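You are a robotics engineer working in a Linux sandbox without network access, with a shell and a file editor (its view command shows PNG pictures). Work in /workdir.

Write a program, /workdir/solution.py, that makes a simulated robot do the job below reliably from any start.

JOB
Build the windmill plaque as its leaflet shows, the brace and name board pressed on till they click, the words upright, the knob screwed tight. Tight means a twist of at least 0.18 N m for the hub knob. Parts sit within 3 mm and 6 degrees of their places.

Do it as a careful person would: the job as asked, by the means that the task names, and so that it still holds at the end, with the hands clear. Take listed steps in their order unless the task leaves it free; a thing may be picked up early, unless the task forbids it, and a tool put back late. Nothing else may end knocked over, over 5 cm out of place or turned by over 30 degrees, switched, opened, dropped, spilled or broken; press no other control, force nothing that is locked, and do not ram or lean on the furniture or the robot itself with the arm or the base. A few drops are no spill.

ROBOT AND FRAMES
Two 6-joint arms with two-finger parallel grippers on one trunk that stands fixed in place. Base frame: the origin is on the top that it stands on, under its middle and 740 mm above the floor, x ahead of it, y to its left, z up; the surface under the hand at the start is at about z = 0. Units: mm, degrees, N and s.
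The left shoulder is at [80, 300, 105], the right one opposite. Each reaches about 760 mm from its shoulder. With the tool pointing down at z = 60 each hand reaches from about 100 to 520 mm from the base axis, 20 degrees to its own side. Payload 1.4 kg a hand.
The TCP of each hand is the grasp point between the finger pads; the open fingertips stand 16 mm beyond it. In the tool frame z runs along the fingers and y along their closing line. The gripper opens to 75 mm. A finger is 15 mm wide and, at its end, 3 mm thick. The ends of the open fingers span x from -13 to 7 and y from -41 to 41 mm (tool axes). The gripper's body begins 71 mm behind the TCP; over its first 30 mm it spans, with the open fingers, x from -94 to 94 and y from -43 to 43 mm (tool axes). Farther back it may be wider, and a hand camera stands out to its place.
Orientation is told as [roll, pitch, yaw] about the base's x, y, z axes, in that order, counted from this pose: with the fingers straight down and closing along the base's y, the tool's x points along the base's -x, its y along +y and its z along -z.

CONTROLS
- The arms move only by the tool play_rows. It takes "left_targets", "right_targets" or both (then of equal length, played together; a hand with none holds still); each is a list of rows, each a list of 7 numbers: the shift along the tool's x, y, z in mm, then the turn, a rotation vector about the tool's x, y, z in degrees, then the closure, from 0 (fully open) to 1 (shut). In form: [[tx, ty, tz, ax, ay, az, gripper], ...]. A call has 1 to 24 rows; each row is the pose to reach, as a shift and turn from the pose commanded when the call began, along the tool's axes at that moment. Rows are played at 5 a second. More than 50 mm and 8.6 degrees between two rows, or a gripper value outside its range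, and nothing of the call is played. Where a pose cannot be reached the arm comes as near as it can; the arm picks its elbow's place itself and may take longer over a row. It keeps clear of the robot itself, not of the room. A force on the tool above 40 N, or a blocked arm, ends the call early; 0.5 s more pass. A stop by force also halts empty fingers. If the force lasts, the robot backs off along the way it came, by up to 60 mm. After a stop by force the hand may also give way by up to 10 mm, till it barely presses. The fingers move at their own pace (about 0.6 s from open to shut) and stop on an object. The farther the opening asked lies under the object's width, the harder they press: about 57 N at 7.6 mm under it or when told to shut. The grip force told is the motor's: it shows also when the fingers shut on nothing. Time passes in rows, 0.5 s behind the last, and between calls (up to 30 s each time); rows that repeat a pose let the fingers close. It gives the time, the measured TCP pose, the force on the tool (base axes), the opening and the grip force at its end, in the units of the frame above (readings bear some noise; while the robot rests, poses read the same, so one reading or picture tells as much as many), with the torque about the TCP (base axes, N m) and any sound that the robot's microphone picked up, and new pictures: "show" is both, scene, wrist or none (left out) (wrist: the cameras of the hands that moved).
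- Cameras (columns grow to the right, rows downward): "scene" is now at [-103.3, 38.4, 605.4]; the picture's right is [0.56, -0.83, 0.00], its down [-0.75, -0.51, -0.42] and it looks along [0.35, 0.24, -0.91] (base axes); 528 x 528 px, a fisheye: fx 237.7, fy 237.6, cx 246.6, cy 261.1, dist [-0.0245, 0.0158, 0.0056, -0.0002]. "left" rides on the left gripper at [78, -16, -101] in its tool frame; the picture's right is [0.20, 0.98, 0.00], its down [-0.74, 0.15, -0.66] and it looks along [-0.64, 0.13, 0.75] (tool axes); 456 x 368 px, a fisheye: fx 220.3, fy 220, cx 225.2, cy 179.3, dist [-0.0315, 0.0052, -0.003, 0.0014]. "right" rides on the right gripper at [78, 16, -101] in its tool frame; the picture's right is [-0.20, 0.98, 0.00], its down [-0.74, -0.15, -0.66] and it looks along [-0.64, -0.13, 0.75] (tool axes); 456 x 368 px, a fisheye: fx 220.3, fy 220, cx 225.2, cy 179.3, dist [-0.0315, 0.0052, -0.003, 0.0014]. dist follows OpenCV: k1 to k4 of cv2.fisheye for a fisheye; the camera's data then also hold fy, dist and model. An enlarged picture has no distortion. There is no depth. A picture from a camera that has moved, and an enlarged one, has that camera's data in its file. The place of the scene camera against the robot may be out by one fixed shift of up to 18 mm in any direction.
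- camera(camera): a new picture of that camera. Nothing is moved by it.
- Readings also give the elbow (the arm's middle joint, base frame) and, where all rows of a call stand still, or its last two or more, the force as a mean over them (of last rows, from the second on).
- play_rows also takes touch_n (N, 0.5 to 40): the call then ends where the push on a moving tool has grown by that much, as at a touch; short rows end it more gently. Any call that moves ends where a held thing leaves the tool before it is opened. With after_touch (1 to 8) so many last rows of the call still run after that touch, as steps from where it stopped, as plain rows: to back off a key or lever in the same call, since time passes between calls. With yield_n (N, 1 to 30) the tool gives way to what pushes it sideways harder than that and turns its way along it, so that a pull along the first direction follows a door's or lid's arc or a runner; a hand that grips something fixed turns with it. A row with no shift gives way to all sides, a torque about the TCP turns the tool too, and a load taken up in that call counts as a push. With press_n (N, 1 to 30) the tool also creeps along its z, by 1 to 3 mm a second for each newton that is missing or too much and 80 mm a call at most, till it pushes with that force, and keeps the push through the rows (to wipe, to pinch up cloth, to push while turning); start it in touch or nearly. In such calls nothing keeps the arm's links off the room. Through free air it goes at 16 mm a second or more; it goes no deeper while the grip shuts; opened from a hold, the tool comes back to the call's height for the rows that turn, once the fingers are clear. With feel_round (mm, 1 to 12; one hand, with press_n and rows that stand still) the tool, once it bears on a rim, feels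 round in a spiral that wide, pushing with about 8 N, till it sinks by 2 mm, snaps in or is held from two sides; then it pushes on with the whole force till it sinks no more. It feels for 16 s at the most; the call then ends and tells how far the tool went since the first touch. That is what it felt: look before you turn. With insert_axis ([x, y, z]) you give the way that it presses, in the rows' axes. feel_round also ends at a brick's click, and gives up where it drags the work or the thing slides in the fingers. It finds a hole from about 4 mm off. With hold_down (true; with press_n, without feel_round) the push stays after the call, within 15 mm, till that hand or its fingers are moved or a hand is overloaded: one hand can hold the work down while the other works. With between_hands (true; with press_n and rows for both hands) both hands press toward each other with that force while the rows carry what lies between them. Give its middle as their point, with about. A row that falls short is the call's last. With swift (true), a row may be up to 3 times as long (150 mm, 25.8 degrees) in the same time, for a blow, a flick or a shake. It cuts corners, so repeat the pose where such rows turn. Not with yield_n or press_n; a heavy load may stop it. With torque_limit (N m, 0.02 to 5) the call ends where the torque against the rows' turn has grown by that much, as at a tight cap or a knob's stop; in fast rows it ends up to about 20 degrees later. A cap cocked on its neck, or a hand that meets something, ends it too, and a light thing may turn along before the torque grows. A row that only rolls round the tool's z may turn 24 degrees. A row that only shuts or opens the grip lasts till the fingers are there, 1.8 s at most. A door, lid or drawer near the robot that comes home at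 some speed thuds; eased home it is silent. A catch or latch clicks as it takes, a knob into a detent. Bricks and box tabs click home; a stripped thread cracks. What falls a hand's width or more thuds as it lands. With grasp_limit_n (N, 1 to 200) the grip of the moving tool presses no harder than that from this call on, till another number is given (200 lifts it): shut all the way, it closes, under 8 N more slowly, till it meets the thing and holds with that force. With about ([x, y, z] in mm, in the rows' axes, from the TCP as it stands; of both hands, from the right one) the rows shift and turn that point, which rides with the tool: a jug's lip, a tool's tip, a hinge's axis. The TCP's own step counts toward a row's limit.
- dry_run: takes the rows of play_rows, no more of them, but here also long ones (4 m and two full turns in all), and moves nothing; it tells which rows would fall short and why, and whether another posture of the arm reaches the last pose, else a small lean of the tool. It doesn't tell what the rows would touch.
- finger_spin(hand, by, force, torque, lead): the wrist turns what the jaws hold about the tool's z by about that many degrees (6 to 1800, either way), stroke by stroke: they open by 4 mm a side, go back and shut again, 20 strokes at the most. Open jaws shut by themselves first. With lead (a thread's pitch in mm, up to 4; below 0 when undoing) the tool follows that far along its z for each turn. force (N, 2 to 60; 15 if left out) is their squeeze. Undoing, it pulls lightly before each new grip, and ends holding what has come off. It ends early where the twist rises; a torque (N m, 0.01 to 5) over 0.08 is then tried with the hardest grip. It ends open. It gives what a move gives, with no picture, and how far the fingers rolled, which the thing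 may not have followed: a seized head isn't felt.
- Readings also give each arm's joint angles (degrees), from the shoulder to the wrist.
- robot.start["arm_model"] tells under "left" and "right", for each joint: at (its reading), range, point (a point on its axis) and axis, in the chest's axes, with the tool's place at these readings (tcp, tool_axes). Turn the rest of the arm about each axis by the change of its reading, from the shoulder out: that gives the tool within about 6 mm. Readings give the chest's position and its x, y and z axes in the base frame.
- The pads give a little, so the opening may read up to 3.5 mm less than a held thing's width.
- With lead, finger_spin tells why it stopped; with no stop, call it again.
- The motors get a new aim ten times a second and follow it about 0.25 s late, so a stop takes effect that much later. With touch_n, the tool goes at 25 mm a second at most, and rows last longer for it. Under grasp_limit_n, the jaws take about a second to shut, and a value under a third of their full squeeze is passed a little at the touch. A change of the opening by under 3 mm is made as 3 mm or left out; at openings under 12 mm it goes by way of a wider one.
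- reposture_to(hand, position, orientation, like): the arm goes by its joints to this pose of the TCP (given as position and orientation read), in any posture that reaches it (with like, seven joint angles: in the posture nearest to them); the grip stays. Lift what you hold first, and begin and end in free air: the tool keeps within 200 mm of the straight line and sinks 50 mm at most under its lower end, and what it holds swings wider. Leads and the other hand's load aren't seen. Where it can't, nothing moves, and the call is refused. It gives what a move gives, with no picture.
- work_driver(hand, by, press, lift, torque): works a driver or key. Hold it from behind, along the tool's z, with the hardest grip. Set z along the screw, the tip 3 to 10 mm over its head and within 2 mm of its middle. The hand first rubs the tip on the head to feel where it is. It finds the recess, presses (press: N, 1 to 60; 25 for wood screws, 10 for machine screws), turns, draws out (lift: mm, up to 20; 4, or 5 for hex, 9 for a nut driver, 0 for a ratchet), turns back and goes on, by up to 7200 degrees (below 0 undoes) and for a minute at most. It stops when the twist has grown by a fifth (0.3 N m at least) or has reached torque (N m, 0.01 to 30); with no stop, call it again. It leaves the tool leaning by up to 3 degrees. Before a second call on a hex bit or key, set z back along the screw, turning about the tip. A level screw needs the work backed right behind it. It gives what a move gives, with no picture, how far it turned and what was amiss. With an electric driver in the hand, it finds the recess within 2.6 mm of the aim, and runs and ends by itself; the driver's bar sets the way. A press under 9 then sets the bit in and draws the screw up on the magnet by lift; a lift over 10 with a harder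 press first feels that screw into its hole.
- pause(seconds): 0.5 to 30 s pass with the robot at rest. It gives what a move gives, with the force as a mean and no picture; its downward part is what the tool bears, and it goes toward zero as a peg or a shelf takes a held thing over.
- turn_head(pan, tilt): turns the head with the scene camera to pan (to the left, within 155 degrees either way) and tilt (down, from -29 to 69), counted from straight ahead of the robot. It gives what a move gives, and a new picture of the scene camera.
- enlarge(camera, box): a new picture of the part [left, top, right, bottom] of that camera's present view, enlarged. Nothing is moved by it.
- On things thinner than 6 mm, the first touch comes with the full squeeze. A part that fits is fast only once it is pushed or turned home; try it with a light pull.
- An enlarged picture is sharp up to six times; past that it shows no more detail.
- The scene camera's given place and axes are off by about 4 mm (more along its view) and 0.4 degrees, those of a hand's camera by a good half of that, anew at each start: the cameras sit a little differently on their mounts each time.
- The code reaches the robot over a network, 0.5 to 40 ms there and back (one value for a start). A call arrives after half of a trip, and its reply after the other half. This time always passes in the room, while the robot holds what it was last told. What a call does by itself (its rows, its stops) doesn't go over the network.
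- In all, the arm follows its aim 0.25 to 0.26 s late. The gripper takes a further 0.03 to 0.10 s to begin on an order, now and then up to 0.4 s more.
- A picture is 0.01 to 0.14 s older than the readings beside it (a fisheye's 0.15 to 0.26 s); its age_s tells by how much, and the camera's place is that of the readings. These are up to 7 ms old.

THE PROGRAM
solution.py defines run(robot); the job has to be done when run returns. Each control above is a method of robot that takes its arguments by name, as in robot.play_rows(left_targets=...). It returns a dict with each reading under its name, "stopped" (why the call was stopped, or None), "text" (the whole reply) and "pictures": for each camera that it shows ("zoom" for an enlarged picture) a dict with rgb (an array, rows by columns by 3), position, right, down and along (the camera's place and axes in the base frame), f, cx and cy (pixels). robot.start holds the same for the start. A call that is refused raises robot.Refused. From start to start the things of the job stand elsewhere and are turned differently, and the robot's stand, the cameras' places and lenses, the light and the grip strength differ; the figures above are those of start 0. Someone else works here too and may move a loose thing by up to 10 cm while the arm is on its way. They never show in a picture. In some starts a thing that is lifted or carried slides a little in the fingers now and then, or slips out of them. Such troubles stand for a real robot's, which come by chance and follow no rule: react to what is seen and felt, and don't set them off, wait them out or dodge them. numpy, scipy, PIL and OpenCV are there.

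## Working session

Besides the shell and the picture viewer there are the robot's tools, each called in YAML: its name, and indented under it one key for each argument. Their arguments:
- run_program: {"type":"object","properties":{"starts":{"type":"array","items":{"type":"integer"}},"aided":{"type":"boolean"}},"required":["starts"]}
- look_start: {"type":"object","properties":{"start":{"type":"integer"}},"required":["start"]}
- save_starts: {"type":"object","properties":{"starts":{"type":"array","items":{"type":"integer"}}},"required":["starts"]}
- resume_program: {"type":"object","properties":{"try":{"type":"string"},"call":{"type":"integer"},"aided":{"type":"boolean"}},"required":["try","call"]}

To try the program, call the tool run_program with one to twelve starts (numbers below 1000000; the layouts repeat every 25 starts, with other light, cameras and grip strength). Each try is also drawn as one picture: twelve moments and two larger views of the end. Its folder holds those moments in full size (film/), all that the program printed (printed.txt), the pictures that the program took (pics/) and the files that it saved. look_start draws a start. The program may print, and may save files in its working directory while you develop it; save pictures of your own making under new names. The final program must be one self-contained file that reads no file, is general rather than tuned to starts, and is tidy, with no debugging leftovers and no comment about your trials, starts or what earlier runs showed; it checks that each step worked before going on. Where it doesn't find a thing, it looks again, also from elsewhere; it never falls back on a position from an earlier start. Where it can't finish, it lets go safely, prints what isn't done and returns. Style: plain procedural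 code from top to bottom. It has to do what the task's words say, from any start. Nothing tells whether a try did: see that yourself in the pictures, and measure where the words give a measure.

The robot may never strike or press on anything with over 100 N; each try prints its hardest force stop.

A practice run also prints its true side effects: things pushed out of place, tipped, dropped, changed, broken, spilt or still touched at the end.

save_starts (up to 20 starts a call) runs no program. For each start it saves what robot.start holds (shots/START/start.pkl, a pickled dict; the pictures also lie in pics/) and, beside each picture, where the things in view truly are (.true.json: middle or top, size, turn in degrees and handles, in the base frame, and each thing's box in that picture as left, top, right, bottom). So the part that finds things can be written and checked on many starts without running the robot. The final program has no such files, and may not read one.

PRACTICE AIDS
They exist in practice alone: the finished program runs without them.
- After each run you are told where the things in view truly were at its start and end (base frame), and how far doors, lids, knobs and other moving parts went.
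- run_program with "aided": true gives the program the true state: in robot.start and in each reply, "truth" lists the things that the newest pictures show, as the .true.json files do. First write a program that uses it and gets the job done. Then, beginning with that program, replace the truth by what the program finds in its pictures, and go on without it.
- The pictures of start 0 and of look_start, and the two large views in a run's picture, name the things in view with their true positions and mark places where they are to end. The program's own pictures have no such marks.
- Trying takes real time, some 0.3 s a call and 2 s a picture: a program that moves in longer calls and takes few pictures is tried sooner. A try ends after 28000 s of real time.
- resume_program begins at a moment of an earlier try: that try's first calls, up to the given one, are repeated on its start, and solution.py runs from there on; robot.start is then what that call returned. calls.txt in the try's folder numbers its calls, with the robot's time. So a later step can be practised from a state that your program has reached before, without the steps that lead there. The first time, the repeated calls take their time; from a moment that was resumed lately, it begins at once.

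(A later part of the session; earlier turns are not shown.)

```bash
cd /workdir; cat dev/src/50_look.py dev/src/55_find.py
```

```text
# ---------------------------------------------------------------- looking

FIXED = spread(*[1e-3] * 6)
LYING = spread(0.7, 0.7, 0.05, 0.02, 0.02, 0.2)


def act(cell, control, **arguments):
    reply = getattr(cell["robot"], control)(**arguments)
    record(control, arguments, reply)  # dbg
    if "left_position" in reply:
        cell["reading"] = reply
    cell["heard"] += str(reply.get("heard") or "")
    return reply


def snap(cell, camera):
    return picture(act(cell, "camera", camera=camera)["pictures"][camera], cell["gains"][camera])


def close_up(cell, camera, pic, points, least=65):
    """An enlarged picture of the part of the camera's picture where these points lie."""
    pixels = project(pic, points)
    size = np.array(pic["rgb"].shape[1::-1])
    half = int(np.clip(np.ptp(pixels, axis=0).max() / 2 + 12, least, 125))
    middle = np.clip((pixels.min(axis=0) + pixels.max(axis=0)) / 2, half, size - half).astype(int)
    reply = act(cell, "enlarge", camera=camera, box=[*(middle - half).tolist(), *(middle + half).tolist()])
    return {**picture(reply["pictures"]["zoom"], cell["gains"][camera].copy()), "pose": pic["pose"]}


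def corners_of(item):
    return carry(item["pose"], np.vstack(item["body"]["corners"]))


def level(pose, z):
    return shift(*pose[:2, 3], z) @ turn(z=heading(pose))


def ground(cell, points):
    """The height of the table, the mat or the plaque under these points."""
    on_mat = (np.abs(carry(inv(cell["mat"]["pose"]), points)[..., :2]) < MAT_HALF).all(axis=-1)
    on_plaque = (np.abs(carry(inv(cell["plaque"]["pose"]), points)[..., :2]) < PLAQUE_HALF).all(axis=-1)
    return np.where(on_plaque, PLAQUE_TOP, MAT_TOP * on_mat)


def set_plaque(cell, pose):
    """Notes where the plaque lies, with all that is mounted on it."""
    cell["plaque"].update(pose=level(pose, PLAQUE_TOP), spread=LYING)
    for part in cell["mounted"]:
        part["pose"] = cell["plaque"]["pose"] @ part["sits"]


def robot_blockers(cell, hands):
    pieces = stand_pieces() + [piece for hand in hands for piece in arm_pieces(cell, hand, joints_now(cell, hand))]
    return [(shape(pieces), np.eye(4), 14.0)]


def sure(item, least=0.55):
    return item["seen"] > 10 and item["match"] > least


def register(cell, shot, loose_camera):
    """Places the camera on the mat and the plaque; where the plaque is not found at its place, it is sought anew."""
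    others = cell["mounted"] + cell["loose"]
    best = None
    for doubt, plaque_spread in ((1, LYING), (9, LYING), (1, spread(35, 35, 0.05, 0.02, 0.02, 8))):
        trial = {**shot, "pics": [dict(shot["pics"][0])], "spread": doubt * shot["spread"]}
        mat, plaque = dict(cell["mat"]), {**cell["plaque"], "spread": plaque_spread}
        if plaque_spread is LYING:
            fit(trial, [mat, plaque], others, [trial] * loose_camera)
        else:
            fit(trial, [mat], [plaque, *others], [trial])
            fit(trial, [mat, plaque], cell["loose"], [plaque, plaque, plaque])
            fit(trial, [mat, plaque], cell["loose"], [plaque])
        doubts = [item["seen"] * max(0.0, least - item["match"]) for item, least in ((mat, 0.35), (plaque, 0.55))]
        score = mat["seen"] * mat["match"] + plaque["seen"] * plaque["match"]
        note("register", doubt, [(i["seen"], round(i["match"], 2)) for i in (mat, plaque)])  # dbg
        if best is None or score > 1.2 * best[0] + 10:
            best = score, trial["pose"], plaque["pose"], sum(doubts)
        if best[3] < 8:
            break
    return best[1:]


def wrist_shot(cell, hand, focus=None):
    """Takes a picture with the hand's camera, and an enlarged one of the focus points."""
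    arm, joints = cell["arms"][hand], joints_now(cell, hand)
    moved = gap(arm["looked from"], tool_at(arm, joints))
    kept = np.ones(len(ERROR_SIZES))
    kept[LOCAL] = 0.97 * math.exp(-(np.linalg.norm(moved[:3]) + 3 * np.linalg.norm(moved[3:])) / 200)
    arm["error"] = kept * arm["error"]
    arm["spread"] = np.outer(kept, kept) * arm["spread"] + np.diag((1.0003 - kept ** 2) * ERROR_SIZES ** 2)
    tool = tool_at(arm, joints)
    camera = tool @ arm["mount"]
    slopes = np.array([gap(camera, tool_at(arm, joints, arm["error"] + step) @ arm["mount"])
                       for step in 0.01 * np.eye(len(ERROR_SIZES))]).T / 0.01
    pics = [{**snap(cell, hand), "pose": camera}]
    if focus is not None:
        pics.append(close_up(cell, hand, pics[0], focus))
    return {"pics": pics, "pose": camera, "spread": slopes @ arm["spread"] @ slopes.T, "slopes": slopes, "hand": hand}


def blockers_at(cell, hand, camera):
    """The hand, the rest of the robot, and last what the hand holds."""
    arm = cell["arms"][hand]
    tool = camera @ inv(arm["mount"])
    blockers = [(gripper_body(width_now(cell, hand)), tool, 1.2), *robot_blockers(cell, [OTHER[hand]])]
    return blockers + ([(BODY[arm["load"]], tool @ arm["grip"], 2.0)] if arm["load"] else [])


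def place_camera(cell, shot):
    """Finds where the hand's camera truly is, and lets the arm's error follow."""
    keep("place_camera", cell, shot)  # dbg
    hand = shot["hand"]
    arm = cell["arms"][hand]
    expected, doubt = shot["pose"], shot["spread"]
    shot["blockers"] = blockers_at(cell, hand, expected)
    camera, plaque_pose, misfit = register(cell, shot, 2 if np.trace(doubt[3:, 3:]) > 2 else 1)
    if misfit > 25:
        raise Trouble("the mat and the plaque are not where they were")
    set_plaque(cell, plaque_pose)
    aim(shot, camera)
    shot["blockers"] = blockers_at(cell, hand, camera)
    shot["prior"] = expected
    fit(shot, [dict(cell["mat"]), cell["plaque"]], cell["mounted"] + cell["loose"], reaches=(4, 3, 3))
    set_plaque(cell, cell["plaque"]["pose"])
    shot["spread"] = shot["spread"] + spread(0.1, 0.1, 0.1, 0.03, 0.03, 0.03)
    gain = arm["spread"] @ shot["slopes"].T @ np.linalg.inv(doubt)
    for _ in range(3):
        arm["error"] = arm["error"] + gain @ gap(tool_now(cell, hand) @ arm["mount"], shot["pose"])
    arm["spread"] = arm["spread"] - gain @ (0.98 * doubt - 0.98 * shot["spread"]) @ gain.T
    arm["looked from"] = tool_now(cell, hand)
    note("camera", hand, gap(expected, shot["pose"]), "plaque", cell["plaque"]["seen"], cell["plaque"]["match"])  # dbg


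def look(cell, hand, focus=None):
    shot = wrist_shot(cell, hand, focus)
    place_camera(cell, shot)
    return shot


def find_fingers(cell, shot):
    """Finds how the camera sits on the hand, from the outline of the fingers."""
    hand = shot["hand"]
    arm = cell["arms"][hand]
    view = {"pics": [dict(pic) for pic in shot["pics"]], "spread": arm["mount spread"], "blockers": []}
    aim(view, arm["mount"])
    fingers = thing("fingers", np.eye(4), FIXED, fingers_body(width_now(cell, hand)))
    fit(view, [fingers], rough=[view])
    note("fingers", hand, fingers["match"], gap(arm["mount"], view["pose"]))  # dbg
    if not sure(fingers, 0.45):
        raise Trouble(f"the {hand} camera does not show the fingers")
    arm["mount"], arm["mount spread"] = view["pose"], view["spread"] + spread(0.3, 0.3, 0.3, 0.03, 0.03, 0.03)


# ---------------------------------------------------------------- finding the things on the table

def surroundings(cell):
    """The corners of the part of the table that the work is kept to."""
    middle = cell["mat"]["pose"][:2, 3]
    return np.array([-70.0, middle[1] - 620]), middle + [270, 600]


def in_the_way(cell, shot, paint):
    """What hides a loose part of this colour in the shot, or cannot be told from it."""
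    plaque = cell["plaque"]
    return [*shot["blockers"], (cell["leaflet"]["body"], cell["leaflet"]["pose"], 6.0),
            (plaque["body"] if paint == "white" else FITTINGS, plaque["pose"], 2.5),
            *[(part["body"], part["pose"], 2.5) for part in cell["mounted"]]]


def on_a_step(cell, kind, pose, margin=4.0):
    points = carry(pose, SKIN[kind])
    return np.ptp(ground(cell, points + margin * unit(points - points.mean(axis=0)))) > 1


def ways_to_lie(cell, kind, pose):
    """How a part may lie about this pose: level, or tipped over the edge of the mat or the plaque that it is on."""
    pose = level(pose, ground(cell, pose[:3, 3]))
    if not on_a_step(cell, kind, pose):
        return [thing(kind, pose, spread(2.5, 2.5, 0.3, 0.5, 0.5, 4))]
    heights = ground(cell, carry(pose, 1.2 * SKIN[kind]))
    board, half = (cell["plaque"], PLAQUE_HALF) if heights.max() > MAT_TOP else (cell["mat"], MAT_HALF)
    place = carry(inv(board["pose"]), pose[:3, 3])
    axis = np.argmax(np.abs(place[:2]) - half)
    outward = np.sign(place[axis]) * board["pose"][:3, axis]
    top = level(pose, board["pose"][2, 3])
    hinge = shift(*top[:3, 3] + (half[axis] - abs(place[axis])) * outward)
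    parts = [thing(kind, level(pose, z), spread(3, 3, 0.3, 0.5, 0.5, 4)) for z in np.unique(heights)]
    for angle in (6, 12, 22, 32, 42):
        tipped = hinge @ turn(*angle * np.cross(UP, outward)) @ inv(hinge) @ top
        sunk = heights.min() - carry(tipped, SKIN[kind])[:, 2].min()
        if abs(sunk) < 5:
            parts.append(thing(kind, shift(z=sunk) @ tipped, spread(3, 3, 1.5, 4, 4, 4)))
    return parts


def fit_lying(cell, shot, kind, pose, others):
    """A part fitted from a rough pose."""
    trials = ways_to_lie(cell, kind, pose)
    for trial in trials:
        fit({**shot, "spread": FIXED}, [trial], others, [trial])
        points = carry(trial["pose"], SKIN[kind])
        trial["sunk"] = (ground(cell, points - 4 * unit(points - points.mean(axis=0))) - points[:, 2]).max() > 4
    return max(trials, key=lambda trial: trial["match"] - 0.04 * (lean(trial["pose"]) > 2) - 0.3 * trial["sunk"])


def appraise(cell, shot, pic, part):
    """Notes how well a part's colour fills its outline, how much of it shows, and the area that this explains."""
    blockers = in_the_way(cell, shot, PAINT[part["kind"]])
    part["fill"], part["shown"], area, _ = search(pic, part["kind"], [part["pose"]], 3, blockers)
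    part["merit"], part["sharp"] = part["fill"] * area, sharpness(pic, part["pose"][:3, 3])
    return part


def identify(cell, shot, pic, place, kinds, radius=30):
    """The part of one of these kinds that the picture shows around a place, or None."""
    blockers = in_the_way(cell, shot, PAINT[kinds[0]])
    lying = shift(*place[:2], ground(cell, place))
    guesses = []
    for kind in kinds:
        poses = [lying @ turn(z=yaw) for yaw in range(0, PERIOD[kind], 5 if kind == "wheel" else 10)]
        score, shown, area, pose = search(pic, kind, poses, radius, blockers)
        note("guess", kind, pose[:2, 3], round(score, 2), round(shown, 2))  # dbg
        if shown > 0.6 and score > 0.12 * shown:
            guesses.append((score * area, kind, pose))
    others = [cell["plaque"], *cell["mounted"]]
    parts = [appraise(cell, shot, pic, fit_lying(cell, shot, kind, pose, others))
             for _, kind, pose in sorted(guesses, key=lambda guess: -guess[0])[:2]]
    for part in parts: note("fitted", part["kind"], part["pose"][:3, 3], heading(part["pose"]), lean(part["pose"]), part["seen"], part["match"], part["fill"], part["shown"], part["merit"])  # dbg
    parts = [part for part in parts if sure(part, 0.5) and part["fill"] > max(0.2, 1 - part["match"]) * part["shown"]]
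    return max(parts, key=lambda part: part["merit"], default=None)


def footprint(part, eye, low, size, cell):
    return shadow(part["body"], part["pose"], eye, low, size, 15.0, cell) > 0.3


def notice(cell, shot, pic):
    """Notes the loose parts that the picture shows, and strikes off those that it should show but does not."""
    keep("notice", cell, shot, pic)  # dbg
    view, eye = {**shot, "pics": [pic]}, pic["pose"][:3, 3]
    low, high = surroundings(cell)
    size = 3.0
    for paint in ("black", "red", "white"):
        points, pixels, known = top_view(pic, low, high, 15.0, size, in_the_way(cell, shot, paint))
        free = (sample(pic["paints"][paint], pixels) > 0.5) & known
        cell["unseen"][paint] = np.where(known, 0.0, cell["unseen"][paint])
        noted = [(part, footprint(part, eye, low, known.shape, size))
                 for part in cell["loose"] if PAINT[part["kind"]] == paint]
        for part, own in noted:
            if known[own].sum() > 0.9 * own.sum() and sharpness(pic, part["pose"][:3, 3]) > 0.8 * part["sharp"]:
                appraise(cell, shot, pic, part)
            if known[own].sum() > 0.5 * own.sum() and free[own].sum() < 0.15 * known[own].sum():
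                note("gone", part["kind"], part["pose"][:3, 3])  # dbg
                strike(cell, part)
        kinds = [kind for kind in PARTS if PAINT[kind] == paint]
        solid = cv2.morphologyEx(free.astype(np.uint8), cv2.MORPH_OPEN, np.ones((2, 2), np.uint8))
        _, blobs, sizes, _ = cv2.connectedComponentsWithStats(grown(solid, 1).astype(np.uint8))
        for blob in 1 + np.argsort(-sizes[1:, cv2.CC_STAT_AREA]):
            while 300 < (left := (blobs == blob) & free).sum() * size ** 2 < 12000:
                middle = (points[left].min(axis=0) + points[left].max(axis=0)) / 2
                part = identify(cell, view, pic, middle, kinds, 20 + np.ptp(points[left], axis=0).max() / 4)
                own = part and footprint(part, eye, low, known.shape, size)
                if not part or (own & left).sum() * size ** 2 < 200:
                    cell["unseen"][paint][left] = 20.0
                    break
                free &= grown(own, 3) == 0
                rivals = [other for other, area in noted if (area & own).sum() > 0.15 * min(area.sum(), own.sum())]
                if all(part["merit"] > (0.9 if part["sharp"] > 0.8 * rival["sharp"] else 1.4) * rival["merit"]
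                       for rival in rivals):
                    strike(cell, *rivals)
                    cell["loose"].append(part)


def strike(cell, *parts):
    cell["loose"] = [other for other in cell["loose"] if not any(other is part for part in parts)]


def find_board(pic, kind, poses, radius, blockers):
    """The mat, the plaque or the leaflet, roughly."""
    score, shown, _, pose = search(pic, kind, poses, radius, blockers, 5.0)
    note("board", kind, pose[:2, 3], heading(pose), score, shown)  # dbg
    if score < 0.25 * shown or shown < 0.25:
        raise Trouble(f"the {kind} is not to be seen")
    return thing(kind, pose, spread(6, 6, 0.05, 0.02, 0.02, 2.5))


def scene_shot(cell, towards):
    pan = math.degrees(math.atan2(towards[1], towards[0] + 350))
    pic = picture(act(cell, "turn_head", pan=pan, tilt=60.0)["pictures"]["scene"], cell["gains"]["scene"])
    return {"pics": [pic], "pose": pic["pose"], "blockers": robot_blockers(cell, HANDS),
            "spread": spread(10, 10, 10, 0.4, 0.4, 0.4)}


def find_mat(cell, shot):
    """Fits the mat; that fixes the frame in which all else is placed."""
    keep("find_mat", cell, shot)  # dbg
    pic = shot["pics"][0]
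    poses = [shift(330, 0, MAT_TOP) @ turn(z=yaw) for yaw in range(-30, 31, 3)]
    mat = find_board(pic, "mat", poses, 350, shot["blockers"])
    view = {**shot, "pics": [dict(pic)], "spread": spread(0.1, 0.1, 10, 0.3, 0.3, 0.01)}
    rim = thing("rim", mat["pose"], mat["spread"], MAT_RIM)
    fit(view, [rim], rough=[rim, view, rim])
    note("mat", rim["pose"][:2, 3], heading(rim["pose"]), rim["seen"], rim["match"])  # dbg
    if not sure(rim, 0.4):
        raise Trouble("the mat's edges are not to be seen")
    cell["mat"] = thing("mat", level(rim["pose"], MAT_TOP), FIXED)


def find_plaque(cell, shot):
    """Places the scene camera on the mat, and finds the plaque and the leaflet."""
    keep("find_plaque", cell, shot)  # dbg
    mat, wide, close = dict(cell["mat"]), *shot["pics"]
    fit(shot, [thing("rim", mat["pose"], FIXED, MAT_RIM)], rough=[shot, shot])
    leaflet = find_board(wide, "leaflet", [mat["pose"] @ shift(MAT_HALF[0] + 30, 0, -MAT_TOP)], 40, shot["blockers"])
    poses = [level(mat["pose"], PLAQUE_TOP) @ turn(z=yaw) for yaw in range(0, 180, 4)]
    rough = find_board(wide, "plaque", poses, 200, [*shot["blockers"], (leaflet["body"], leaflet["pose"], 10.0)])
    view = {**shot, "pics": [close], "spread": FIXED}
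    trials = [{**rough, "pose": rough["pose"] @ turn(z=yaw)} for yaw in (0, 180)]
    for trial in trials:
        fit(view, [trial], rough=[trial, trial])
        hub = carry(trial["pose"], at_height(circle(14, HUB_X), HUB_TOP / 2))
        trial["hub"] = sample(close["paints"]["white"], project(close, hub)[None]).mean()
    plaque = min(trials, key=lambda trial: trial["hub"])
    leaflet["spread"] = spread(15, 20, 0.05, 0.02, 0.02, 2)
    fit({**shot, "spread": FIXED}, [leaflet], rough=[leaflet, leaflet])
    before = shot["pose"]
    shot["spread"] = spread(3, 6, 5, 0.3, 0.3, 0.3)
    fit(shot, [mat], [plaque], [shot], reaches=(3,))
    plaque.update(pose=level(shot["pose"] @ inv(before) @ plaque["pose"], PLAQUE_TOP),
                  spread=spread(3, 3, 0.05, 0.02, 0.02, 1))
    shot["spread"] = spread(3, 3, 5, 0.3, 0.3, 0.3)
    fit(shot, [mat, plaque], rough=[plaque], reaches=(5, 4, 3, 3))
    note("plaque", plaque["pose"][:2, 3], heading(plaque["pose"]), plaque["match"], [t["hub"] for t in trials], mat["match"], "leaflet", leaflet["pose"][:2, 3], leaflet["match"])  # dbg
    if not sure(plaque, 0.3):
        raise Trouble("the plaque is not to be seen")
    cell["plaque"], cell["leaflet"] = plaque, leaflet
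    set_plaque(cell, plaque["pose"])
```

```bash
cd /workdir; cat dev/src/60_move.py dev/src/65_plan.py
```

```text
# ---------------------------------------------------------------- moving

def rows_for(arm, poses):
    rows = [[*gap(np.eye(4), inv(arm["aim"]) @ pose).tolist(), arm["closure"]] for pose in poses]
    return {arm["hand"] + "_targets": rows}


def short_rows(reply, hand):
    """The numbers of the rows that fell short, or that would."""
    listed = re.search(hand + r" hand (?:out of reach|would fall short).*?row ([\d, ]+)", reply["text"])
    return [int(number) for number in re.findall(r"\d+", listed[1])] if listed else []


def play(cell, hand, poses, trust=math.inf, **options):
    """Plays poses as the readings should tell them.

    The arm trails its command: what the readings miss the last pose by is made up for in later moves, as far as it
    is trusted to be no touch. With no trust, a touch is expected and a stop is no trouble.
    """
    arm, goal = cell["arms"][hand], poses[-1]
    travelled = np.linalg.norm(gap(arm["aim"], goal) * [1, 1, 1, 3, 3, 3])
    for _ in range(len(poses) // 20 + 6):
        reply = act(cell, "play_rows", **rows_for(arm, poses[:20]), **options)
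        short = short_rows(reply, hand)
        arm["aim"] = told_tool(reply, hand) if reply["stopped"] or short else poses[:20][-1]
        if reply["stopped"]:
            note("stopped", reply["stopped"], reply[hand + "_force"])  # dbg
            if trust:
                raise Trouble(f"the {hand} arm was stopped")
            return reply
        if short: note("short", hand, short, len(poses), re.search("out of reach.*", reply["text"])[0][50:150])  # dbg
        poses = poses[short[0] if short else 20:]
        if not poses:
            break
        poses[:1] = line(arm["aim"], poses[0], 35.0)
    miss = gap(arm["aim"], told_tool(reply, hand))
    size = np.linalg.norm(miss[:3]) + 1e-6
    arm["aim"] = nudged(arm["aim"], miss * min(1.0, trust / size, 1.0 if size > 3 else 0.35 + travelled / 120))
    note("lag", hand, miss, len(poses))  # dbg
    if (short or poses) and trust and math.dist(arm["aim"][:3, 3], goal[:3, 3]) > 25:
        raise Trouble(f"the {hand} arm does not reach")
    return reply


def told_for(arm, tool):
    joints = None if tool is None else readings_for(arm, tool)
    if joints is None:
        raise Trouble(f"the {arm['hand']} arm does not reach")
    return chain(arm["hand"], joints)[2]


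def line(start, end, stride):
    step = gap(start, end)
    count = math.ceil(max(np.linalg.norm(step[:3]) / stride, np.linalg.norm(step[3:]) / 5, 1))
    return [nudged(start, step * (i + 1) / count) for i in range(count)]


def glide(cell, hand, tool, stride=15.0, trust=math.inf, **options):
    """Moves the tool straight to a true pose."""
    arm = cell["arms"][hand]
    poses = line(arm["aim"], told_for(arm, tool), stride)
    return play(cell, hand, poses + poses[-1:], trust, **options)


def settle(cell, hand, tool, within=1.2):
    """Glides to a pose near other things, and again till the readings agree."""
    for _ in range(4):
        glide(cell, hand, tool, 8.0, 0.8)
        miss = np.linalg.norm(gap(tool_now(cell, hand), tool) * [1, 1, 0.6, 1, 1, 1])
        if miss < within:
            return
    if miss > 4:
        raise Trouble(f"the {hand} arm does not get there")


def set_fingers(cell, hand, opening):
    arm = cell["arms"][hand]
    arm["closure"] = float(np.clip(1 - opening / FULL_OPENING, 0, 1))
    play(cell, hand, [arm["aim"]] * 3, 0.0)


def slack(arm, joints):
    """How far each joint is from its limits, as read and in truth; a stretched arm's wrist has the least room."""
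    error = arm["error"][:6].copy()
    error[3] = max(0.0, error[1:4].sum()) * np.interp(joints[2], [35, 70], [2.0, 1.0])
    return np.minimum(JOINT_HIGH - joints - np.maximum(error, 0), joints - JOINT_LOW + np.minimum(error, 0))


def reach(arm, tool, margin=0.0):
    """The joint readings for a true pose, if they keep this margin to their limits."""
    joints = readings_for(arm, tool)
    return joints if joints is not None and slack(arm, joints).min() > margin else None


def outward(hand, point):
    return unit((np.asarray(point) - [60.0, 300.0 * SIDE[hand], 0.0]) * [1, 1, 0])


def leaning_out(arm, tool, most=45):
    """The pose itself, or else the nearest one within reach that points farther out; None if there is none."""
    way = outward(arm["hand"], tool[:3, 3])
    for angle in range(0, most + 1, 3):
        pose = nudged(tool, angle * np.r_[-0.7 * way, np.cross(way, UP)])
        if reach(arm, pose, 2.0) is not None:
            return pose
    return None


def obstacles(cell, hand, but=()):
    things = [cell["plaque"], cell["leaflet"], *cell["mounted"], *cell["loose"]]
    robot = shape(stand_pieces() + arm_pieces(cell, OTHER[hand], resting_joints(OTHER[hand])))
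    return [(robot, np.eye(4)), *[(item["body"], item["pose"]) for item in things
                                  if not any(item is other for other in but)]]


def clearance(cell, points, solids, most=30.0):
    """How near points come to the solids, and to the border of the room that is known to be free."""
    low, high = surroundings(cell)
    border = min((points[:, 1] - low[1]).min() + 50, (high[0] - points[:, 0]).min() + 90)
    return min(border, *[distance(points, body, pose, most) for body, pose in solids])


def swept_points(cell, hand, joints):
    """Points all over the hand, its load and the elbow at these joint readings."""
    arm = cell["arms"][hand]
    points = gripper_points(max(width_now(cell, hand), FULL_OPENING * (1 - arm["closure"])))
    if arm["load"]:
        points = np.vstack([points, carry(arm["grip"], SKIN[arm["load"]])])
    elbow = carry(base_error(arm["error"]), chain(hand, joints + arm["error"][:6])[0][2])
    return np.vstack([carry(tool_at(arm, joints), points), elbow + at_height(circle(75, sides=8), 0)])


def joint_path(hand, stops, stride=30.0):
    """Joint angles along straight lines between the stops, at most a row apart."""
    path = [stops[0]]
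    for start, end in zip(stops, stops[1:]):
        poses = [chain(hand, joints)[2] for joints in np.linspace(start, end, 7)]
        steps = np.array([gap(*pair) for pair in zip(poses, poses[1:])])
        longest = max(np.linalg.norm(steps[:, :3], axis=1).max() / stride, np.linalg.norm(steps[:, 3:], axis=1).max() / 6)
        path += list(np.linspace(start, end, math.ceil(6 * longest + 0.01) + 1)[1:])
    return path


def route(cell, hand, start, end):
    """The stops of the lowest path between two sets of joint readings that keeps clear of everything."""
    arm, solids = cell["arms"][hand], obstacles(cell, hand)

    def room(joints):
        points = swept_points(cell, hand, joints)
        return min(clearance(cell, points, solids, 18.0), (points[:, 2] - ground(cell, points)).min() - 12)

    def raised(joints, height, pull):
        tool = tool_at(arm, joints)
        way = outward(hand, tool[:3, 3])
        radius = (tool[:2, 3] - [60.0, 300.0 * SIDE[hand]]) @ way[:2]
        pose = leaning_out(arm, shift(*height * UP + pull * (260 - radius) * way) @ tool)
        return joints if pose is None else readings_for(arm, pose)

    wanted = np.clip(min(room(start), room(end)) - 1, 6.0, 15.0)
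    rise = tool_at(arm, end)[2, 3] - tool_at(arm, start)[2, 3]
    routes = []
    for height, pull in ((None, 0), (0, 0), (25, 0), (50, 0), (80, 0), (50, 1), (110, 0), (110, 1)):
        across = [start, end]
        if height is not None:
            heights = height + max(rise, 0), height + max(-rise, 0)
            across = [raised(start, heights[0], 0), raised(start, heights[0], pull),
                      raised(end, heights[1], pull), raised(end, heights[1], 0)]
        routes.append((min(room(joints) for joints in joint_path(hand, across, 18.0)), [start, *across, end]))
        if routes[-1][0] >= wanted:
            break
    least, stops = max(routes, key=lambda entry: entry[0])
    note("route", hand, len(routes), least, wanted)  # dbg
    if least < 2:
        raise Trouble(f"the {hand} arm has no free way")
    return stops


def follow(cell, hand, stops):
    stops = [stops[0]] + [end for start, end in zip(stops, stops[1:]) if np.abs(end - start).max() > 0.01]
    poses = [chain(hand, joints)[2] for joints in joint_path(hand, stops)]
    play(cell, hand, poses[1:] + poses[-1:] * 2)


def joints_aimed_at(cell, hand):
    joints = joints_for(hand, cell["arms"][hand]["aim"])
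    return joints_now(cell, hand) if joints is None else joints


def travel(cell, hand, tool):
    """Takes the tool to a true pose, over what is in between; the other arm makes room first."""
    rest(cell, OTHER[hand])
    arm = cell["arms"][hand]
    end = None if tool is None else reach(arm, tool)
    if end is None:
        raise Trouble(f"the {hand} arm does not reach")
    arm["resting"] = False
    follow(cell, hand, route(cell, hand, joints_aimed_at(cell, hand), end))


def resting_joints(hand):
    swing = 15.0 if hand == "left" else -10.0
    tool = shift(60.0, 300.0 * SIDE[hand], 160.0) @ turn(z=swing) @ shift(195.0) @ turn(y=-4) @ DOWN
    return joints_for(hand, tool)


def rest(cell, hand):
    arm = cell["arms"][hand]
    if not arm["resting"]:
        stops = joints_aimed_at(cell, hand), resting_joints(hand)
        follow(cell, hand, route(cell, hand, *stops) if "plaque" in cell else stops)
        arm["resting"] = True


# ---------------------------------------------------------------- planning grips
#
# A grip is the pose of a part in the tool's axes.

# For each kind: its width, the fingertips' height over its bottom, and the (x, heading, cost) of each hold on it.
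ROUND = [(0.0, yaw, 0.0) for yaw in range(0, 360, 30)]
SAIL_HOLDS = [(-22.0, 0.0, 0.0), (-15.0, 180.0, 3.0)]
HOLDS = {"leg": (14.0, 2.0, [(-30.0, 0.0, 0.0), (-30.0, 180.0, 3.0), (15.0, 0.0, 8.0), (15.0, 180.0, 8.0)]),
         "brace": (14.0, 2.0, [(0.0, 0.0, 0.0), (0.0, 180.0, 0.0)]),
         "name board": (28.0, 2.0, [(0.0, 0.0, 0.0), (0.0, 180.0, 0.0)]),
         "wheel": (55.0, 6.5, [(0.0, yaw + 22.5, 0.0) for yaw in range(0, 360, 45)]),
         "red sail": (10.0, 2.0, SAIL_HOLDS), "silver sail": (10.0, 2.0, SAIL_HOLDS),
         "cover": (56.0, 2.0, ROUND), "knob": (28.0, 7.0, ROUND)}
HOVER = 50.0
GAPE = 12.0


def grips_for(kind):
    """All (cost, grip): the tool may slant about the fingers' closing line, and lean a little across it."""
    width, height, holds = HOLDS[kind]
    fingertip = FINGERTIP * [kind != "knob", 1, 1]
    opened = np.vstack([gripper_points(width + extra) for extra in (7, 14)])
    grips = []
    for (x, yaw, cost), slant, tip in itertools.product(holds, (0, 12, -12, 24, -24, 32, -32), (0, 7, -7)):
        lift = 6.4 * abs(math.sin(math.radians(slant))) + (width / 2 + 8) * abs(math.sin(math.radians(tip)))
        tool = shift(x, 0, height + lift) @ turn(z=yaw) @ DOWN @ turn(y=slant) @ turn(x=tip) @ shift(*-fingertip)
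        room = distance(carry(tool, opened), BODY[kind], np.eye(4))
        if room > 0.9:
            grips.append((cost + slant ** 2 / 60 + 3.0 * abs(tip) + 4 * max(0.0, 2.5 - room), inv(tool)))
    return sorted(grips, key=lambda entry: entry[0])


GRIPS = {kind: grips_for(kind) for kind in PARTS}


def over(arm, tool, height=HOVER):
    """The pose from which the tool comes down to this one."""
    return leaning_out(arm, shift(*height * unit(UP - tool[:3, 2])) @ tool, 24)


def effort(arm, tools):
    """What it costs to bring the tool to these poses: more near the joints' limits and with the arm stretched."""
    joints = []
    for tool in tools:
        joints.append(reach(arm, tool, 2.5))
        if joints[-1] is None:
            return math.inf
    margins = np.min([slack(arm, each) for each in joints], axis=0)
    stretch = max(0.0, 50 - min(each[2] for each in joints))
    return (np.maximum(12 - margins, 0) ** 2).sum() / 8 + (stretch / 8) ** 2 + abs(joints[0][5]) / 60


def lifting_effort(arm, tool):
    return effort(arm, [tool, shift(z=20) @ tool])


def permitted(cell, hand, tool):
    """Whether the robot lets the tool go to a pose; it keeps its fingers, as they stand, well clear of its body."""
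    if tool[0, 3] > 270:
        return True
    arm, other = cell["arms"][hand], cell["arms"][OTHER[hand]]
    told = told_for(arm, tool)
    key = hand, round(width_now(cell, hand) / 5), *np.rint(gap(DOWN, told) / 3)
    if key not in cell["permits"]:
        between = np.linspace(joints_aimed_at(cell, hand), readings_for(arm, tool), 5)[1:-1]
        poses = [chain(hand, joints)[2] for joints in between] + [shift(-4, y, -2) @ told for y in (3, -3)]
        aside = [chain(OTHER[hand], resting_joints(OTHER[hand]))[2]] * len(poses)
        reply = act(cell, "dry_run", **rows_for(arm, poses), **rows_for(other, aside))
        note("dry", hand, tool[:3, 3], reply["text"][:150])  # dbg
        cell["permits"][key] = max(short_rows(reply, hand), default=0) <= len(between)
    return cell["permits"][key]


def crowding(cell, hand, kind, tool, solids):
    """What it costs that the opened hand comes near other things on its last way down."""
    above = over(cell["arms"][hand], tool)
    if above is None:
        return math.inf
    opening = HOLDS[kind][0] + GAPE
    points = gripper_points(opening)
    fingers, rest_of_hand = points[points[:, 2] > -20], points[points[:, 2] <= -20]
    poses = [tool, *line(tool, above, 17.0)]
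    near = clearance(cell, np.vstack([carry(pose, fingers) for pose in poses]), solids, 8.0)
    bulk = np.vstack([carry(pose, rest_of_hand) for pose in poses])
    screw = carry(cell["plaque"]["pose"], [[HUB_X, 0.0, SCREW_TOP]])
    tips = carry(tool, fingers)
    near = min(near, clearance(cell, bulk, solids, 14.0) - 6, distance(screw, gripper_body(opening), tool) - 3,
               (bulk[:, 2] - ground(cell, bulk)).min() - 10)
    sunk = max(0.0, (ground(cell, tips) + 1.0 - tips[:, 2]).max())
    if near < -1 or sunk > 5 or not permitted(cell, hand, tool):
        return math.inf
    return max(0.0, 4 - near) ** 2 + 2 * sunk


def picking_costs(cell, hand, part):
    """What each grip on a lying part costs; one that has failed before costs more."""
    costs = []
    for cost, grip in GRIPS[part["kind"]]:
        tool = part["pose"] @ inv(grip)
        cost += sum(2 + 15 * (np.linalg.norm(gap(failed, tool)) < 11) for failed in cell["failed"][hand])
        costs.append(cost + effort(cell["arms"][hand], [tool]))
    return np.array(costs)


def mounting_costs(cell, hand, kind, seat, wanted):
    """What each of the wanted grips costs at a seat; the knob needs room to be turned."""
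    pose = cell["plaque"]["pose"] @ seat
    poses = [pose, shift(z=LEAD[kind] + 8) @ pose]
    if kind == "knob":
        poses += [shift(z=THREAD) @ pose @ turn(z=share * FIRST_STROKE) for share in (0.5, 1.0)]
    return np.array([effort(cell["arms"][hand], (pose @ inv(grip) for pose in poses)) if want else math.inf
                     for want, (_, grip) in zip(wanted, GRIPS[kind])])


def cheapest(cell, kind, options, limit=math.inf):
    """The cheapest of the options (cost, hand, grip's number, poses of the part, details) once crowding counts."""
    best = limit, None
    for option in sorted(options, key=lambda option: option[0]):
        cost, hand, number, stays = option[:4]
        if cost >= best[0]:
            break
        for pose, solids in stays:
            cost += crowding(cell, hand, kind, pose @ inv(GRIPS[kind][number][1]), solids) if cost < best[0] else 0
        if cost < best[0]:
            best = cost, option
    return best


def direct_plan(cell, part, seats):
    """(cost, hand, grip, seat) for the best way to take a part straight to one of the seats."""
    kind, options = part["kind"], []
    for hand in HANDS:
        solids = obstacles(cell, hand, [part])
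        costs = picking_costs(cell, hand, part)
        for seat in seats:
            stays = [(part["pose"], solids), (cell["plaque"]["pose"] @ seat, solids)]
            total = costs + mounting_costs(cell, hand, kind, seat, np.isfinite(costs))
            options += [(cost, hand, number, stays, seat) for number, cost in enumerate(total)]
    cost, option = cheapest(cell, kind, options)
    return (cost, option[1], GRIPS[kind][option[2]][1], option[4]) if option else (math.inf, None, None, None)


def free_spots(cell, part):
    """Level poses between the arms in which the part could be put down with room around it, the best first."""
    kind, solids, spots = part["kind"], obstacles(cell, "left", [part])[1:], []
    stand = (shape(stand_pieces()), np.eye(4))
    middle = cell["plaque"]["pose"][1, 3] / 4
    for x, y in itertools.product(range(100, 460, 30), range(-360, 361, 30)):
        spot = shift(x, y, ground(cell, np.array([x, y, 0.0])))
        cost = math.hypot(x - 220, y - middle) / 40 + 2 * (spot[2, 3] < 1)
        if spot[2, 3] <= MAT_TOP:
            spots.append((cost, spot))
    for cost, spot in sorted(spots, key=lambda entry: entry[0]):
        for yaw in range(0, 360 if PERIOD[kind] > 90 else 1, 30):
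            pose = spot @ turn(z=yaw)
            if (not on_a_step(cell, kind, pose, 14.0)
                    and clearance(cell, carry(pose, SKIN[kind]), [stand, *solids], 20.0) > 16):
                yield cost, pose


def relay_plan(cell, part, seats):
    """(cost, hand, grip, spot) for the best way to put a part where a hand can take it on to one of the seats."""
    kind = part["kind"]
    own = np.array([cost for cost, _ in GRIPS[kind]])
    picks, places = [], []
    for hand in HANDS:
        solids = obstacles(cell, hand, [part])
        first = picking_costs(cell, hand, part)
        last = own + np.min([mounting_costs(cell, hand, kind, seat, own < 30) for seat in seats], axis=0)
        for number in np.argsort(first)[:12]:
            if math.isfinite(first[number]):
                grip = GRIPS[kind][number][1]
                picks.append((first[number] + crowding(cell, hand, kind, part["pose"] @ inv(grip), solids), hand, grip))
        places += [(last[number], hand, GRIPS[kind][number][1]) for number in np.argsort(last)[:8]]
    picks, places = (sorted(entries, key=lambda entry: entry[0])[:8] for entries in (picks, places))
    best = math.inf, None, None, None
    for spot_cost, pose in free_spots(cell, part) if picks else ():
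        if spot_cost + picks[0][0] + places[0][0] + 3 >= best[0]:
            break
        chosen = [min(((cost + lifting_effort(cell["arms"][hand], pose @ inv(grip)), hand, grip)
                       for cost, hand, grip in entries), key=lambda entry: entry[0]) for entries in (picks, places)]
        cost = spot_cost + chosen[0][0] + chosen[1][0]
        for _, hand, grip in chosen:
            if cost < best[0]:
                cost += crowding(cell, hand, kind, pose @ inv(grip), obstacles(cell, hand, [part]))
        if cost < best[0]:
            best = cost, chosen[0][1], chosen[0][2], pose
    return best


def turning_plan(cell, part, angles):
    """(hand, grip, angle) for turning a part on the hub; the fewer strokes of that angle it takes, the better."""
    kind, options = part["kind"], []
    for hand in HANDS:
        solids = obstacles(cell, hand, [part])
        for number, cost in enumerate(picking_costs(cell, hand, part)):
            strain = 0.0
            for angle in angles if math.isfinite(cost) else ():
                turned = part["pose"] @ turn(z=angle)
                strain = max(strain, lifting_effort(cell["arms"][hand], turned @ inv(GRIPS[kind][number][1])))
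                stays = [(part["pose"], solids), (turned, solids)]
                options.append((cost + strain + 2400 / abs(angle), hand, number, stays, angle))
    _, option = cheapest(cell, kind, options)
    if option is None:
        raise Trouble(f"no hand can turn the {kind}")
    note("turning", kind, _, option[1], option[4], lean(GRIPS[kind][option[2]][1] @ DOWN))  # dbg
    return option[1], GRIPS[kind][option[2]][1], option[4]
```

```bash
cd /workdir; cat dev/src/70_hand.py
```

```text
# ---------------------------------------------------------------- handling parts

def lookout(cell, hand, target):
    """A pose from which the hand's camera has a free view of a point on the table, or None."""
    arm, way = cell["arms"][hand], outward(hand, target)
    swing = math.degrees(math.atan2(way[1], way[0]))
    solids = obstacles(cell, hand)
    for away, pitch in itertools.product((150, 200, 260), (0, 15, 30, 45)):
        tool = shift(*target) @ turn(z=swing) @ turn(y=-pitch) @ shift(z=away) @ DOWN
        if tool[2, 3] > 130 and reach(arm, tool, 3.0) is not None:
            if clearance(cell, swept_points(cell, hand, reach(arm, tool)), solids) > 25 and permitted(cell, hand, tool):
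                return tool
    return None


def go_and_see(cell, target):
    """Takes the nearer hand that can to where it sees a point on the table; gives that hand, or None."""
    for hand in HANDS if target[1] > 0 else HANDS[::-1]:
        tool = lookout(cell, hand, target)
        if tool is not None:
            travel(cell, hand, tool)
            return hand
    return None


def survey(cell):
    """Looks over the table with the scene camera, the arms drawn back."""
    for hand in HANDS:
        rest(cell, hand)
    if "mat" not in cell:
        find_mat(cell, scene_shot(cell, [330.0, 0.0]))
    middle = cell["mat"]["pose"][:3, 3]
    shot = scene_shot(cell, middle)
    wide = shot["pics"][0]
    for y in (0, -330, 330):
        shot["pics"].append(close_up(cell, "scene", wide, [middle + [-70, y, 0]], 105))
    tiles = shot["pics"][1:]
    shot["pics"] = shot["pics"][:2]
    find_plaque(cell, shot)
    for tile in tiles:
        notice(cell, shot, {**tile, "pose": shot["pose"]})


def get_bearings(cell, hand):
    """Finds the camera's place on the hand, and the arm's error."""
    target = cell["plaque"]["pose"][:3, 3]
    for pull in (0, 60, 120, 180, 240):
        tool = lookout(cell, hand, target - pull * outward(hand, target))
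        if tool is not None:
            break
    cell["arms"][hand]["closure"] = 0.0
    travel(cell, hand, tool)
    shot = wrist_shot(cell, hand)
    mount = cell["arms"][hand]["mount"]
    tips = carry(shot["pose"] @ inv(mount), [[0, -42, 16], [0, 42, 16], [-30, 0, -20]])
    shot["pics"].append(close_up(cell, hand, shot["pics"][0], tips))
    find_fingers(cell, shot)
    shot = look(cell, hand)
    cell["arms"][hand]["knows its way"] = True
    notice(cell, shot, shot["pics"][0])


def hunt(cell, kind):
    """Looks at the places that are unseen or unexplained, till a part of this kind is found."""
    paint, low = PAINT[kind], surroundings(cell)[0]
    points = low + 3.0 * np.moveaxis(np.indices(cell["unseen"][paint].shape), 0, 2)
    weights = np.where(ground(cell, np.dstack([points, 0 * points[..., 0]])) > 0, 1.0, 0.3)
    for _ in range(40):
        if any(part["kind"] == kind for part in cell["loose"]):
            return
        interest = cv2.GaussianBlur(cell["unseen"][paint] * weights, (0, 0), 14)
        if interest.max() < 0.04:
            break
        target = points[np.unravel_index(interest.argmax(), interest.shape)]
        note("hunt", kind, target, float(interest.max()))  # dbg
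        weights[np.linalg.norm(points - target, axis=2) < 85] = 0.0
        if hand := go_and_see(cell, np.r_[target, MAT_TOP]):
            shot = look(cell, hand)
            notice(cell, shot, shot["pics"][0])
    cell["unseen"][paint][:] = 1.0
    survey(cell)
    raise Trouble(f"no {kind} is to be found")


def holes_shown(shot, part):
    """How plainly a leg's holes show where they should be."""
    pic = shot["pics"][-1]
    edge = outline(pic, part["body"], part["pose"], shot["blockers"], 2.0)
    holes = edge["paint"] == "hole"
    return np.minimum(contrast(pic, edge, 2)[holes].max(axis=1), 8.0).sum() / 8 / max(holes.sum(), 1)


def square_shown(shot, part):
    """How much the wheel's boss differs from its own colour just where its square hole should be."""
    pic = shot["pics"][-1]
    grid = np.mgrid[-13:13:0.3, -13:13:0.3].reshape(2, -1).T
    points = carry(part["pose"], at_height(grid, BOSS_TOP))
    radius = np.where(unseen(pic, points, shot["blockers"]), 0.0, np.linalg.norm(grid, axis=1))
    colours = sample(pic["rgb"], project(pic, points)[None])[0]
    face, ring = (11 < radius) & (radius < 12.7), (7.5 < radius) & (radius < 10.2)
    if face.sum() < 50:
        return 0.0
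    own = np.median(colours[face], axis=0)
    difference = np.minimum(np.linalg.norm(colours[ring] - own, axis=1), 0.6 * np.linalg.norm(own))
    return likeness_of(np.abs(grid[ring]).max(axis=1) < 7.35, difference)


def words_shown(shot, part):
    """How like its words the name board's face is."""
    pic = shot["pics"][-1]
    ink = np.array([[letter == "#" for letter in row] for row in WORDS])
    y, x = np.mgrid[6:-7:-2, -52.25:52:1.5]
    points = carry(part["pose"], at_height(np.c_[x.ravel(), y.ravel()], BAR_HEIGHT))
    shown = ~unseen(pic, points, shot["blockers"])
    colours = sample(cv2.GaussianBlur(pic["rgb"], (0, 0), 1.0), project(pic, points[shown])[None])[0] + 5
    return likeness_of(ink.ravel()[shown], colours[:, 1] / colours[:, 0])


def likeness_of(first, second):
    return np.corrcoef(first, second)[0, 1] if len(first) > 50 and first.std() * second.std() > 0 else 0.0


FACING = {"leg": holes_shown, "wheel": square_shown, "name board": words_shown}


def set_facing(shot, part):
    """Tells which way round a part lies where its outline does not; gives how sure that is."""
    kind = part["kind"]
    if kind not in FACING:
        return 1.0
    other = {**part, "pose": part["pose"] @ turn(z=PERIOD[kind])}
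    lead = part.get("facing", 0.0) + FACING[kind](shot, part) - FACING[kind](shot, other)
    note("facing", kind, FACING[kind](shot, part), FACING[kind](shot, other))  # dbg
    if lead < 0:
        part["pose"] = other["pose"]
    part["facing"] = abs(lead)
    return part["facing"]


def suspect(cell, place, radius):
    """Marks the table around a place as worth a look."""
    for paint, interest in cell["unseen"].items():
        row, column = (np.asarray(place[:2]) - surroundings(cell)[0]) / 3
        cv2.circle(interest, (round(column), round(row)), round(radius / 3), 5.0, -1)


def examine(cell, hand, part):
    """Looks closely at a part. Gives its pose as the hand has to go for it; raises Trouble if it is not there."""
    shot = look(cell, hand, corners_of(part))
    keep("examine", cell, shot, part)  # dbg
    kind, before, others = part["kind"], part["pose"], [cell["plaque"], *cell["mounted"]]
    if "examined" not in part:
        notice(cell, shot, shot["pics"][0])
        near = [other for other in cell["loose"]
                if other["kind"] == kind and math.dist(other["pose"][:3, 3], before[:3, 3]) < 25]
        strike(cell, part, *near[:1])
        cell["loose"].append(part)
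        part.update(fit_lying(cell, shot, kind, near[0]["pose"] if near else before, others))
    floor = ground(cell, carry(part["pose"], SKIN[kind])).max()
    if lean(part["pose"]) < 2 and abs(part["pose"][2, 3] - floor) < 2.5:
        part.update(pose=level(part["pose"], floor), spread=spread(2, 2, 0.15, 0.1, 0.1, 2))
    else:
        part["spread"] = spread(2, 2, 1.5, 3, 3, 2)
    seen = {**shot, "pics": [dict(pic) for pic in shot["pics"]]}
    fit(seen, [part], others, [part])
    note("examined", kind, part["pose"][:3, 3], heading(part["pose"]), lean(part["pose"]), part["seen"], part["match"], gap(shot["pose"], seen["pose"]))  # dbg
    if not sure(part, 0.5):
        strike(cell, part)
        suspect(cell, before[:3, 3], 130)
        notice(cell, shot, shot["pics"][0])
        raise Trouble(f"the {kind} is not where it was seen")
    set_facing(seen, part)
    part["examined"] = True
    return shot["pose"] @ inv(seen["pose"]) @ part["pose"]


def see_load(cell, hand, shot):
    """Finds how the part sits in the fingers: as it was taken, or else slid and turned between the pads."""
    keep("see_load", cell, shot)  # dbg
    arm = cell["arms"][hand]
    kind, tool = arm["load"], shot["pose"] @ inv(arm["mount"])
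    view = {**shot, "spread": FIXED, "blockers": shot["blockers"][:-1]}
    pads, pose, trials = tool @ shift(*FINGERTIP - 5 * UP), tool @ arm["first grip"], []
    for doubt in (spread(0.7, 0.5, 0.5, 1.0, 1.2, 1.0), spread(6, 1, 4, 5, 9, 3)):
        trials.append(thing(kind, pose, spread_about(pads, doubt, pose)))
        fit(view, trials[-1:], [cell["plaque"], *cell["mounted"]], trials[-1:])
        if sure(trials[-1], 0.8):
            break
    load = max(trials, key=lambda trial: trial["match"] + 0.12 * (trial is trials[0]))
    note("load", kind, [(t["seen"], round(t["match"], 2)) for t in trials], gap(arm["first grip"], inv(tool) @ load["pose"]))  # dbg
    if trials[0]["seen"] < 30 and not sure(trials[0], 0.7):
        return
    if not sure(load, 0.4):
        raise Trouble(f"the {kind} does not sit in the fingers")
    arm["grip"] = inv(tool) @ load["pose"]
    if load is not trials[0]:
        arm["first grip"] = arm["grip"]


def holds(cell, hand, kind):
    return -6 < width_now(cell, hand) - HOLDS[kind][0] < 4


def check_held(cell, hand, kind=None):
    kind = kind or cell["arms"][hand]["load"]
    if not holds(cell, hand, kind):
        raise Trouble(f"the {kind} is not in the {hand} hand")


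def pick(cell, hand, part, grip):
    """Takes a part that has been examined, and lifts it a little."""
    arm, kind = cell["arms"][hand], part["kind"]
    glide(cell, hand, over(arm, part["pose"] @ inv(grip), 25.0))
    before = part["pose"]
    tool = examine(cell, hand, part) @ inv(grip)
    if np.linalg.norm(gap(before, part["pose"])[3:]) > 20 or part.get("facing", 1.0) < 0.25:
        raise Trouble(f"it is not sure which way round the {kind} lies")
    points = carry(tool, gripper_points(width_now(cell, hand)))
    tool = shift(z=max(0.0, (ground(cell, points) + 1.0 - points[:, 2]).max())) @ tool
    settle(cell, hand, over(arm, tool, 15.0), 2.0)
    settle(cell, hand, tool, 1.5)
    pose = examine(cell, hand, part)
    offset = gap(grip, inv(tool_now(cell, hand)) @ pose)
    if np.linalg.norm(offset[:3]) > 2.5:
        settle(cell, hand, pose @ inv(grip), 1.5)
        pose = examine(cell, hand, part)
        offset = gap(grip, inv(tool_now(cell, hand)) @ pose)
    set_fingers(cell, hand, 0.0)
    strike(cell, part)
    arm["load"] = kind
    arm["grip"] = arm["first grip"] = nudged(grip, offset * [1, 0, 1, 0, 1, kind == "wheel"])
    note("picked", kind, offset, width_now(cell, hand))  # dbg
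    check_held(cell, hand)
    glide(cell, hand, leaning_out(arm, shift(z=35) @ tool), 10.0)
    check_held(cell, hand)


def let_go(cell, hand, kind):
    """Eases off, opens the fingers a little and draws them back."""
    arm, tool = cell["arms"][hand], tool_now(cell, hand)
    glide(cell, hand, tool, trust=0.0)
    set_fingers(cell, hand, HOLDS[kind][0] + GAPE)
    glide(cell, hand, over(arm, tool, 22.0), 8.0)
    glide(cell, hand, over(arm, tool))


def put_down(cell, hand, spot):
    arm = cell["arms"][hand]
    part = {**thing(arm["load"], spot, LYING), "merit": 0.0, "sharp": 0.0, "relayed": True}
    travel(cell, hand, over(arm, spot @ inv(arm["grip"]), 30.0))
    check_held(cell, hand)
    see_load(cell, hand, look(cell, hand))
    settle(cell, hand, shift(z=8) @ spot @ inv(arm["grip"]), 2.0)
    glide(cell, hand, shift(z=-1.0) @ spot @ inv(arm["grip"]), 5.0, 0.0)
    cell["loose"].append(part)
    arm["load"] = None
    let_go(cell, hand, part["kind"])


def spot_for_load(cell, hand):
    """A free spot where the hand can put its load down, or None."""
    arm = cell["arms"][hand]
    solids = obstacles(cell, hand)
    for _, spot in free_spots(cell, {"kind": arm["load"]}):
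        tool = spot @ inv(arm["grip"])
        if lifting_effort(arm, tool) < 15 and crowding(cell, hand, arm["load"], tool, solids) < 15:
            return spot
    return None


def recover(cell, hand):
    """After trouble: draws the hand up, and puts down what it still holds."""
    arm = cell["arms"][hand]
    if arm["resting"]:
        return
    tool = tool_now(cell, hand)
    if arm["load"] and not holds(cell, hand, arm["load"]):
        suspect(cell, tool[:3, 3], 150)
        arm["load"] = None
    if not arm["load"]:
        set_fingers(cell, hand, max(width_now(cell, hand) + 10, FULL_OPENING * (1 - arm["closure"])))
    glide(cell, hand, leaning_out(arm, shift(z=np.clip(ground(cell, tool[:3, 3]) + 110 - tool[2, 3], 0, 60)) @ tool), 10.0)
    if arm["load"]:
        spot = spot_for_load(cell, hand)
        if spot is None:
            raise Trouble(f"there is no room to put the {arm['load']} down")
        put_down(cell, hand, spot)
```

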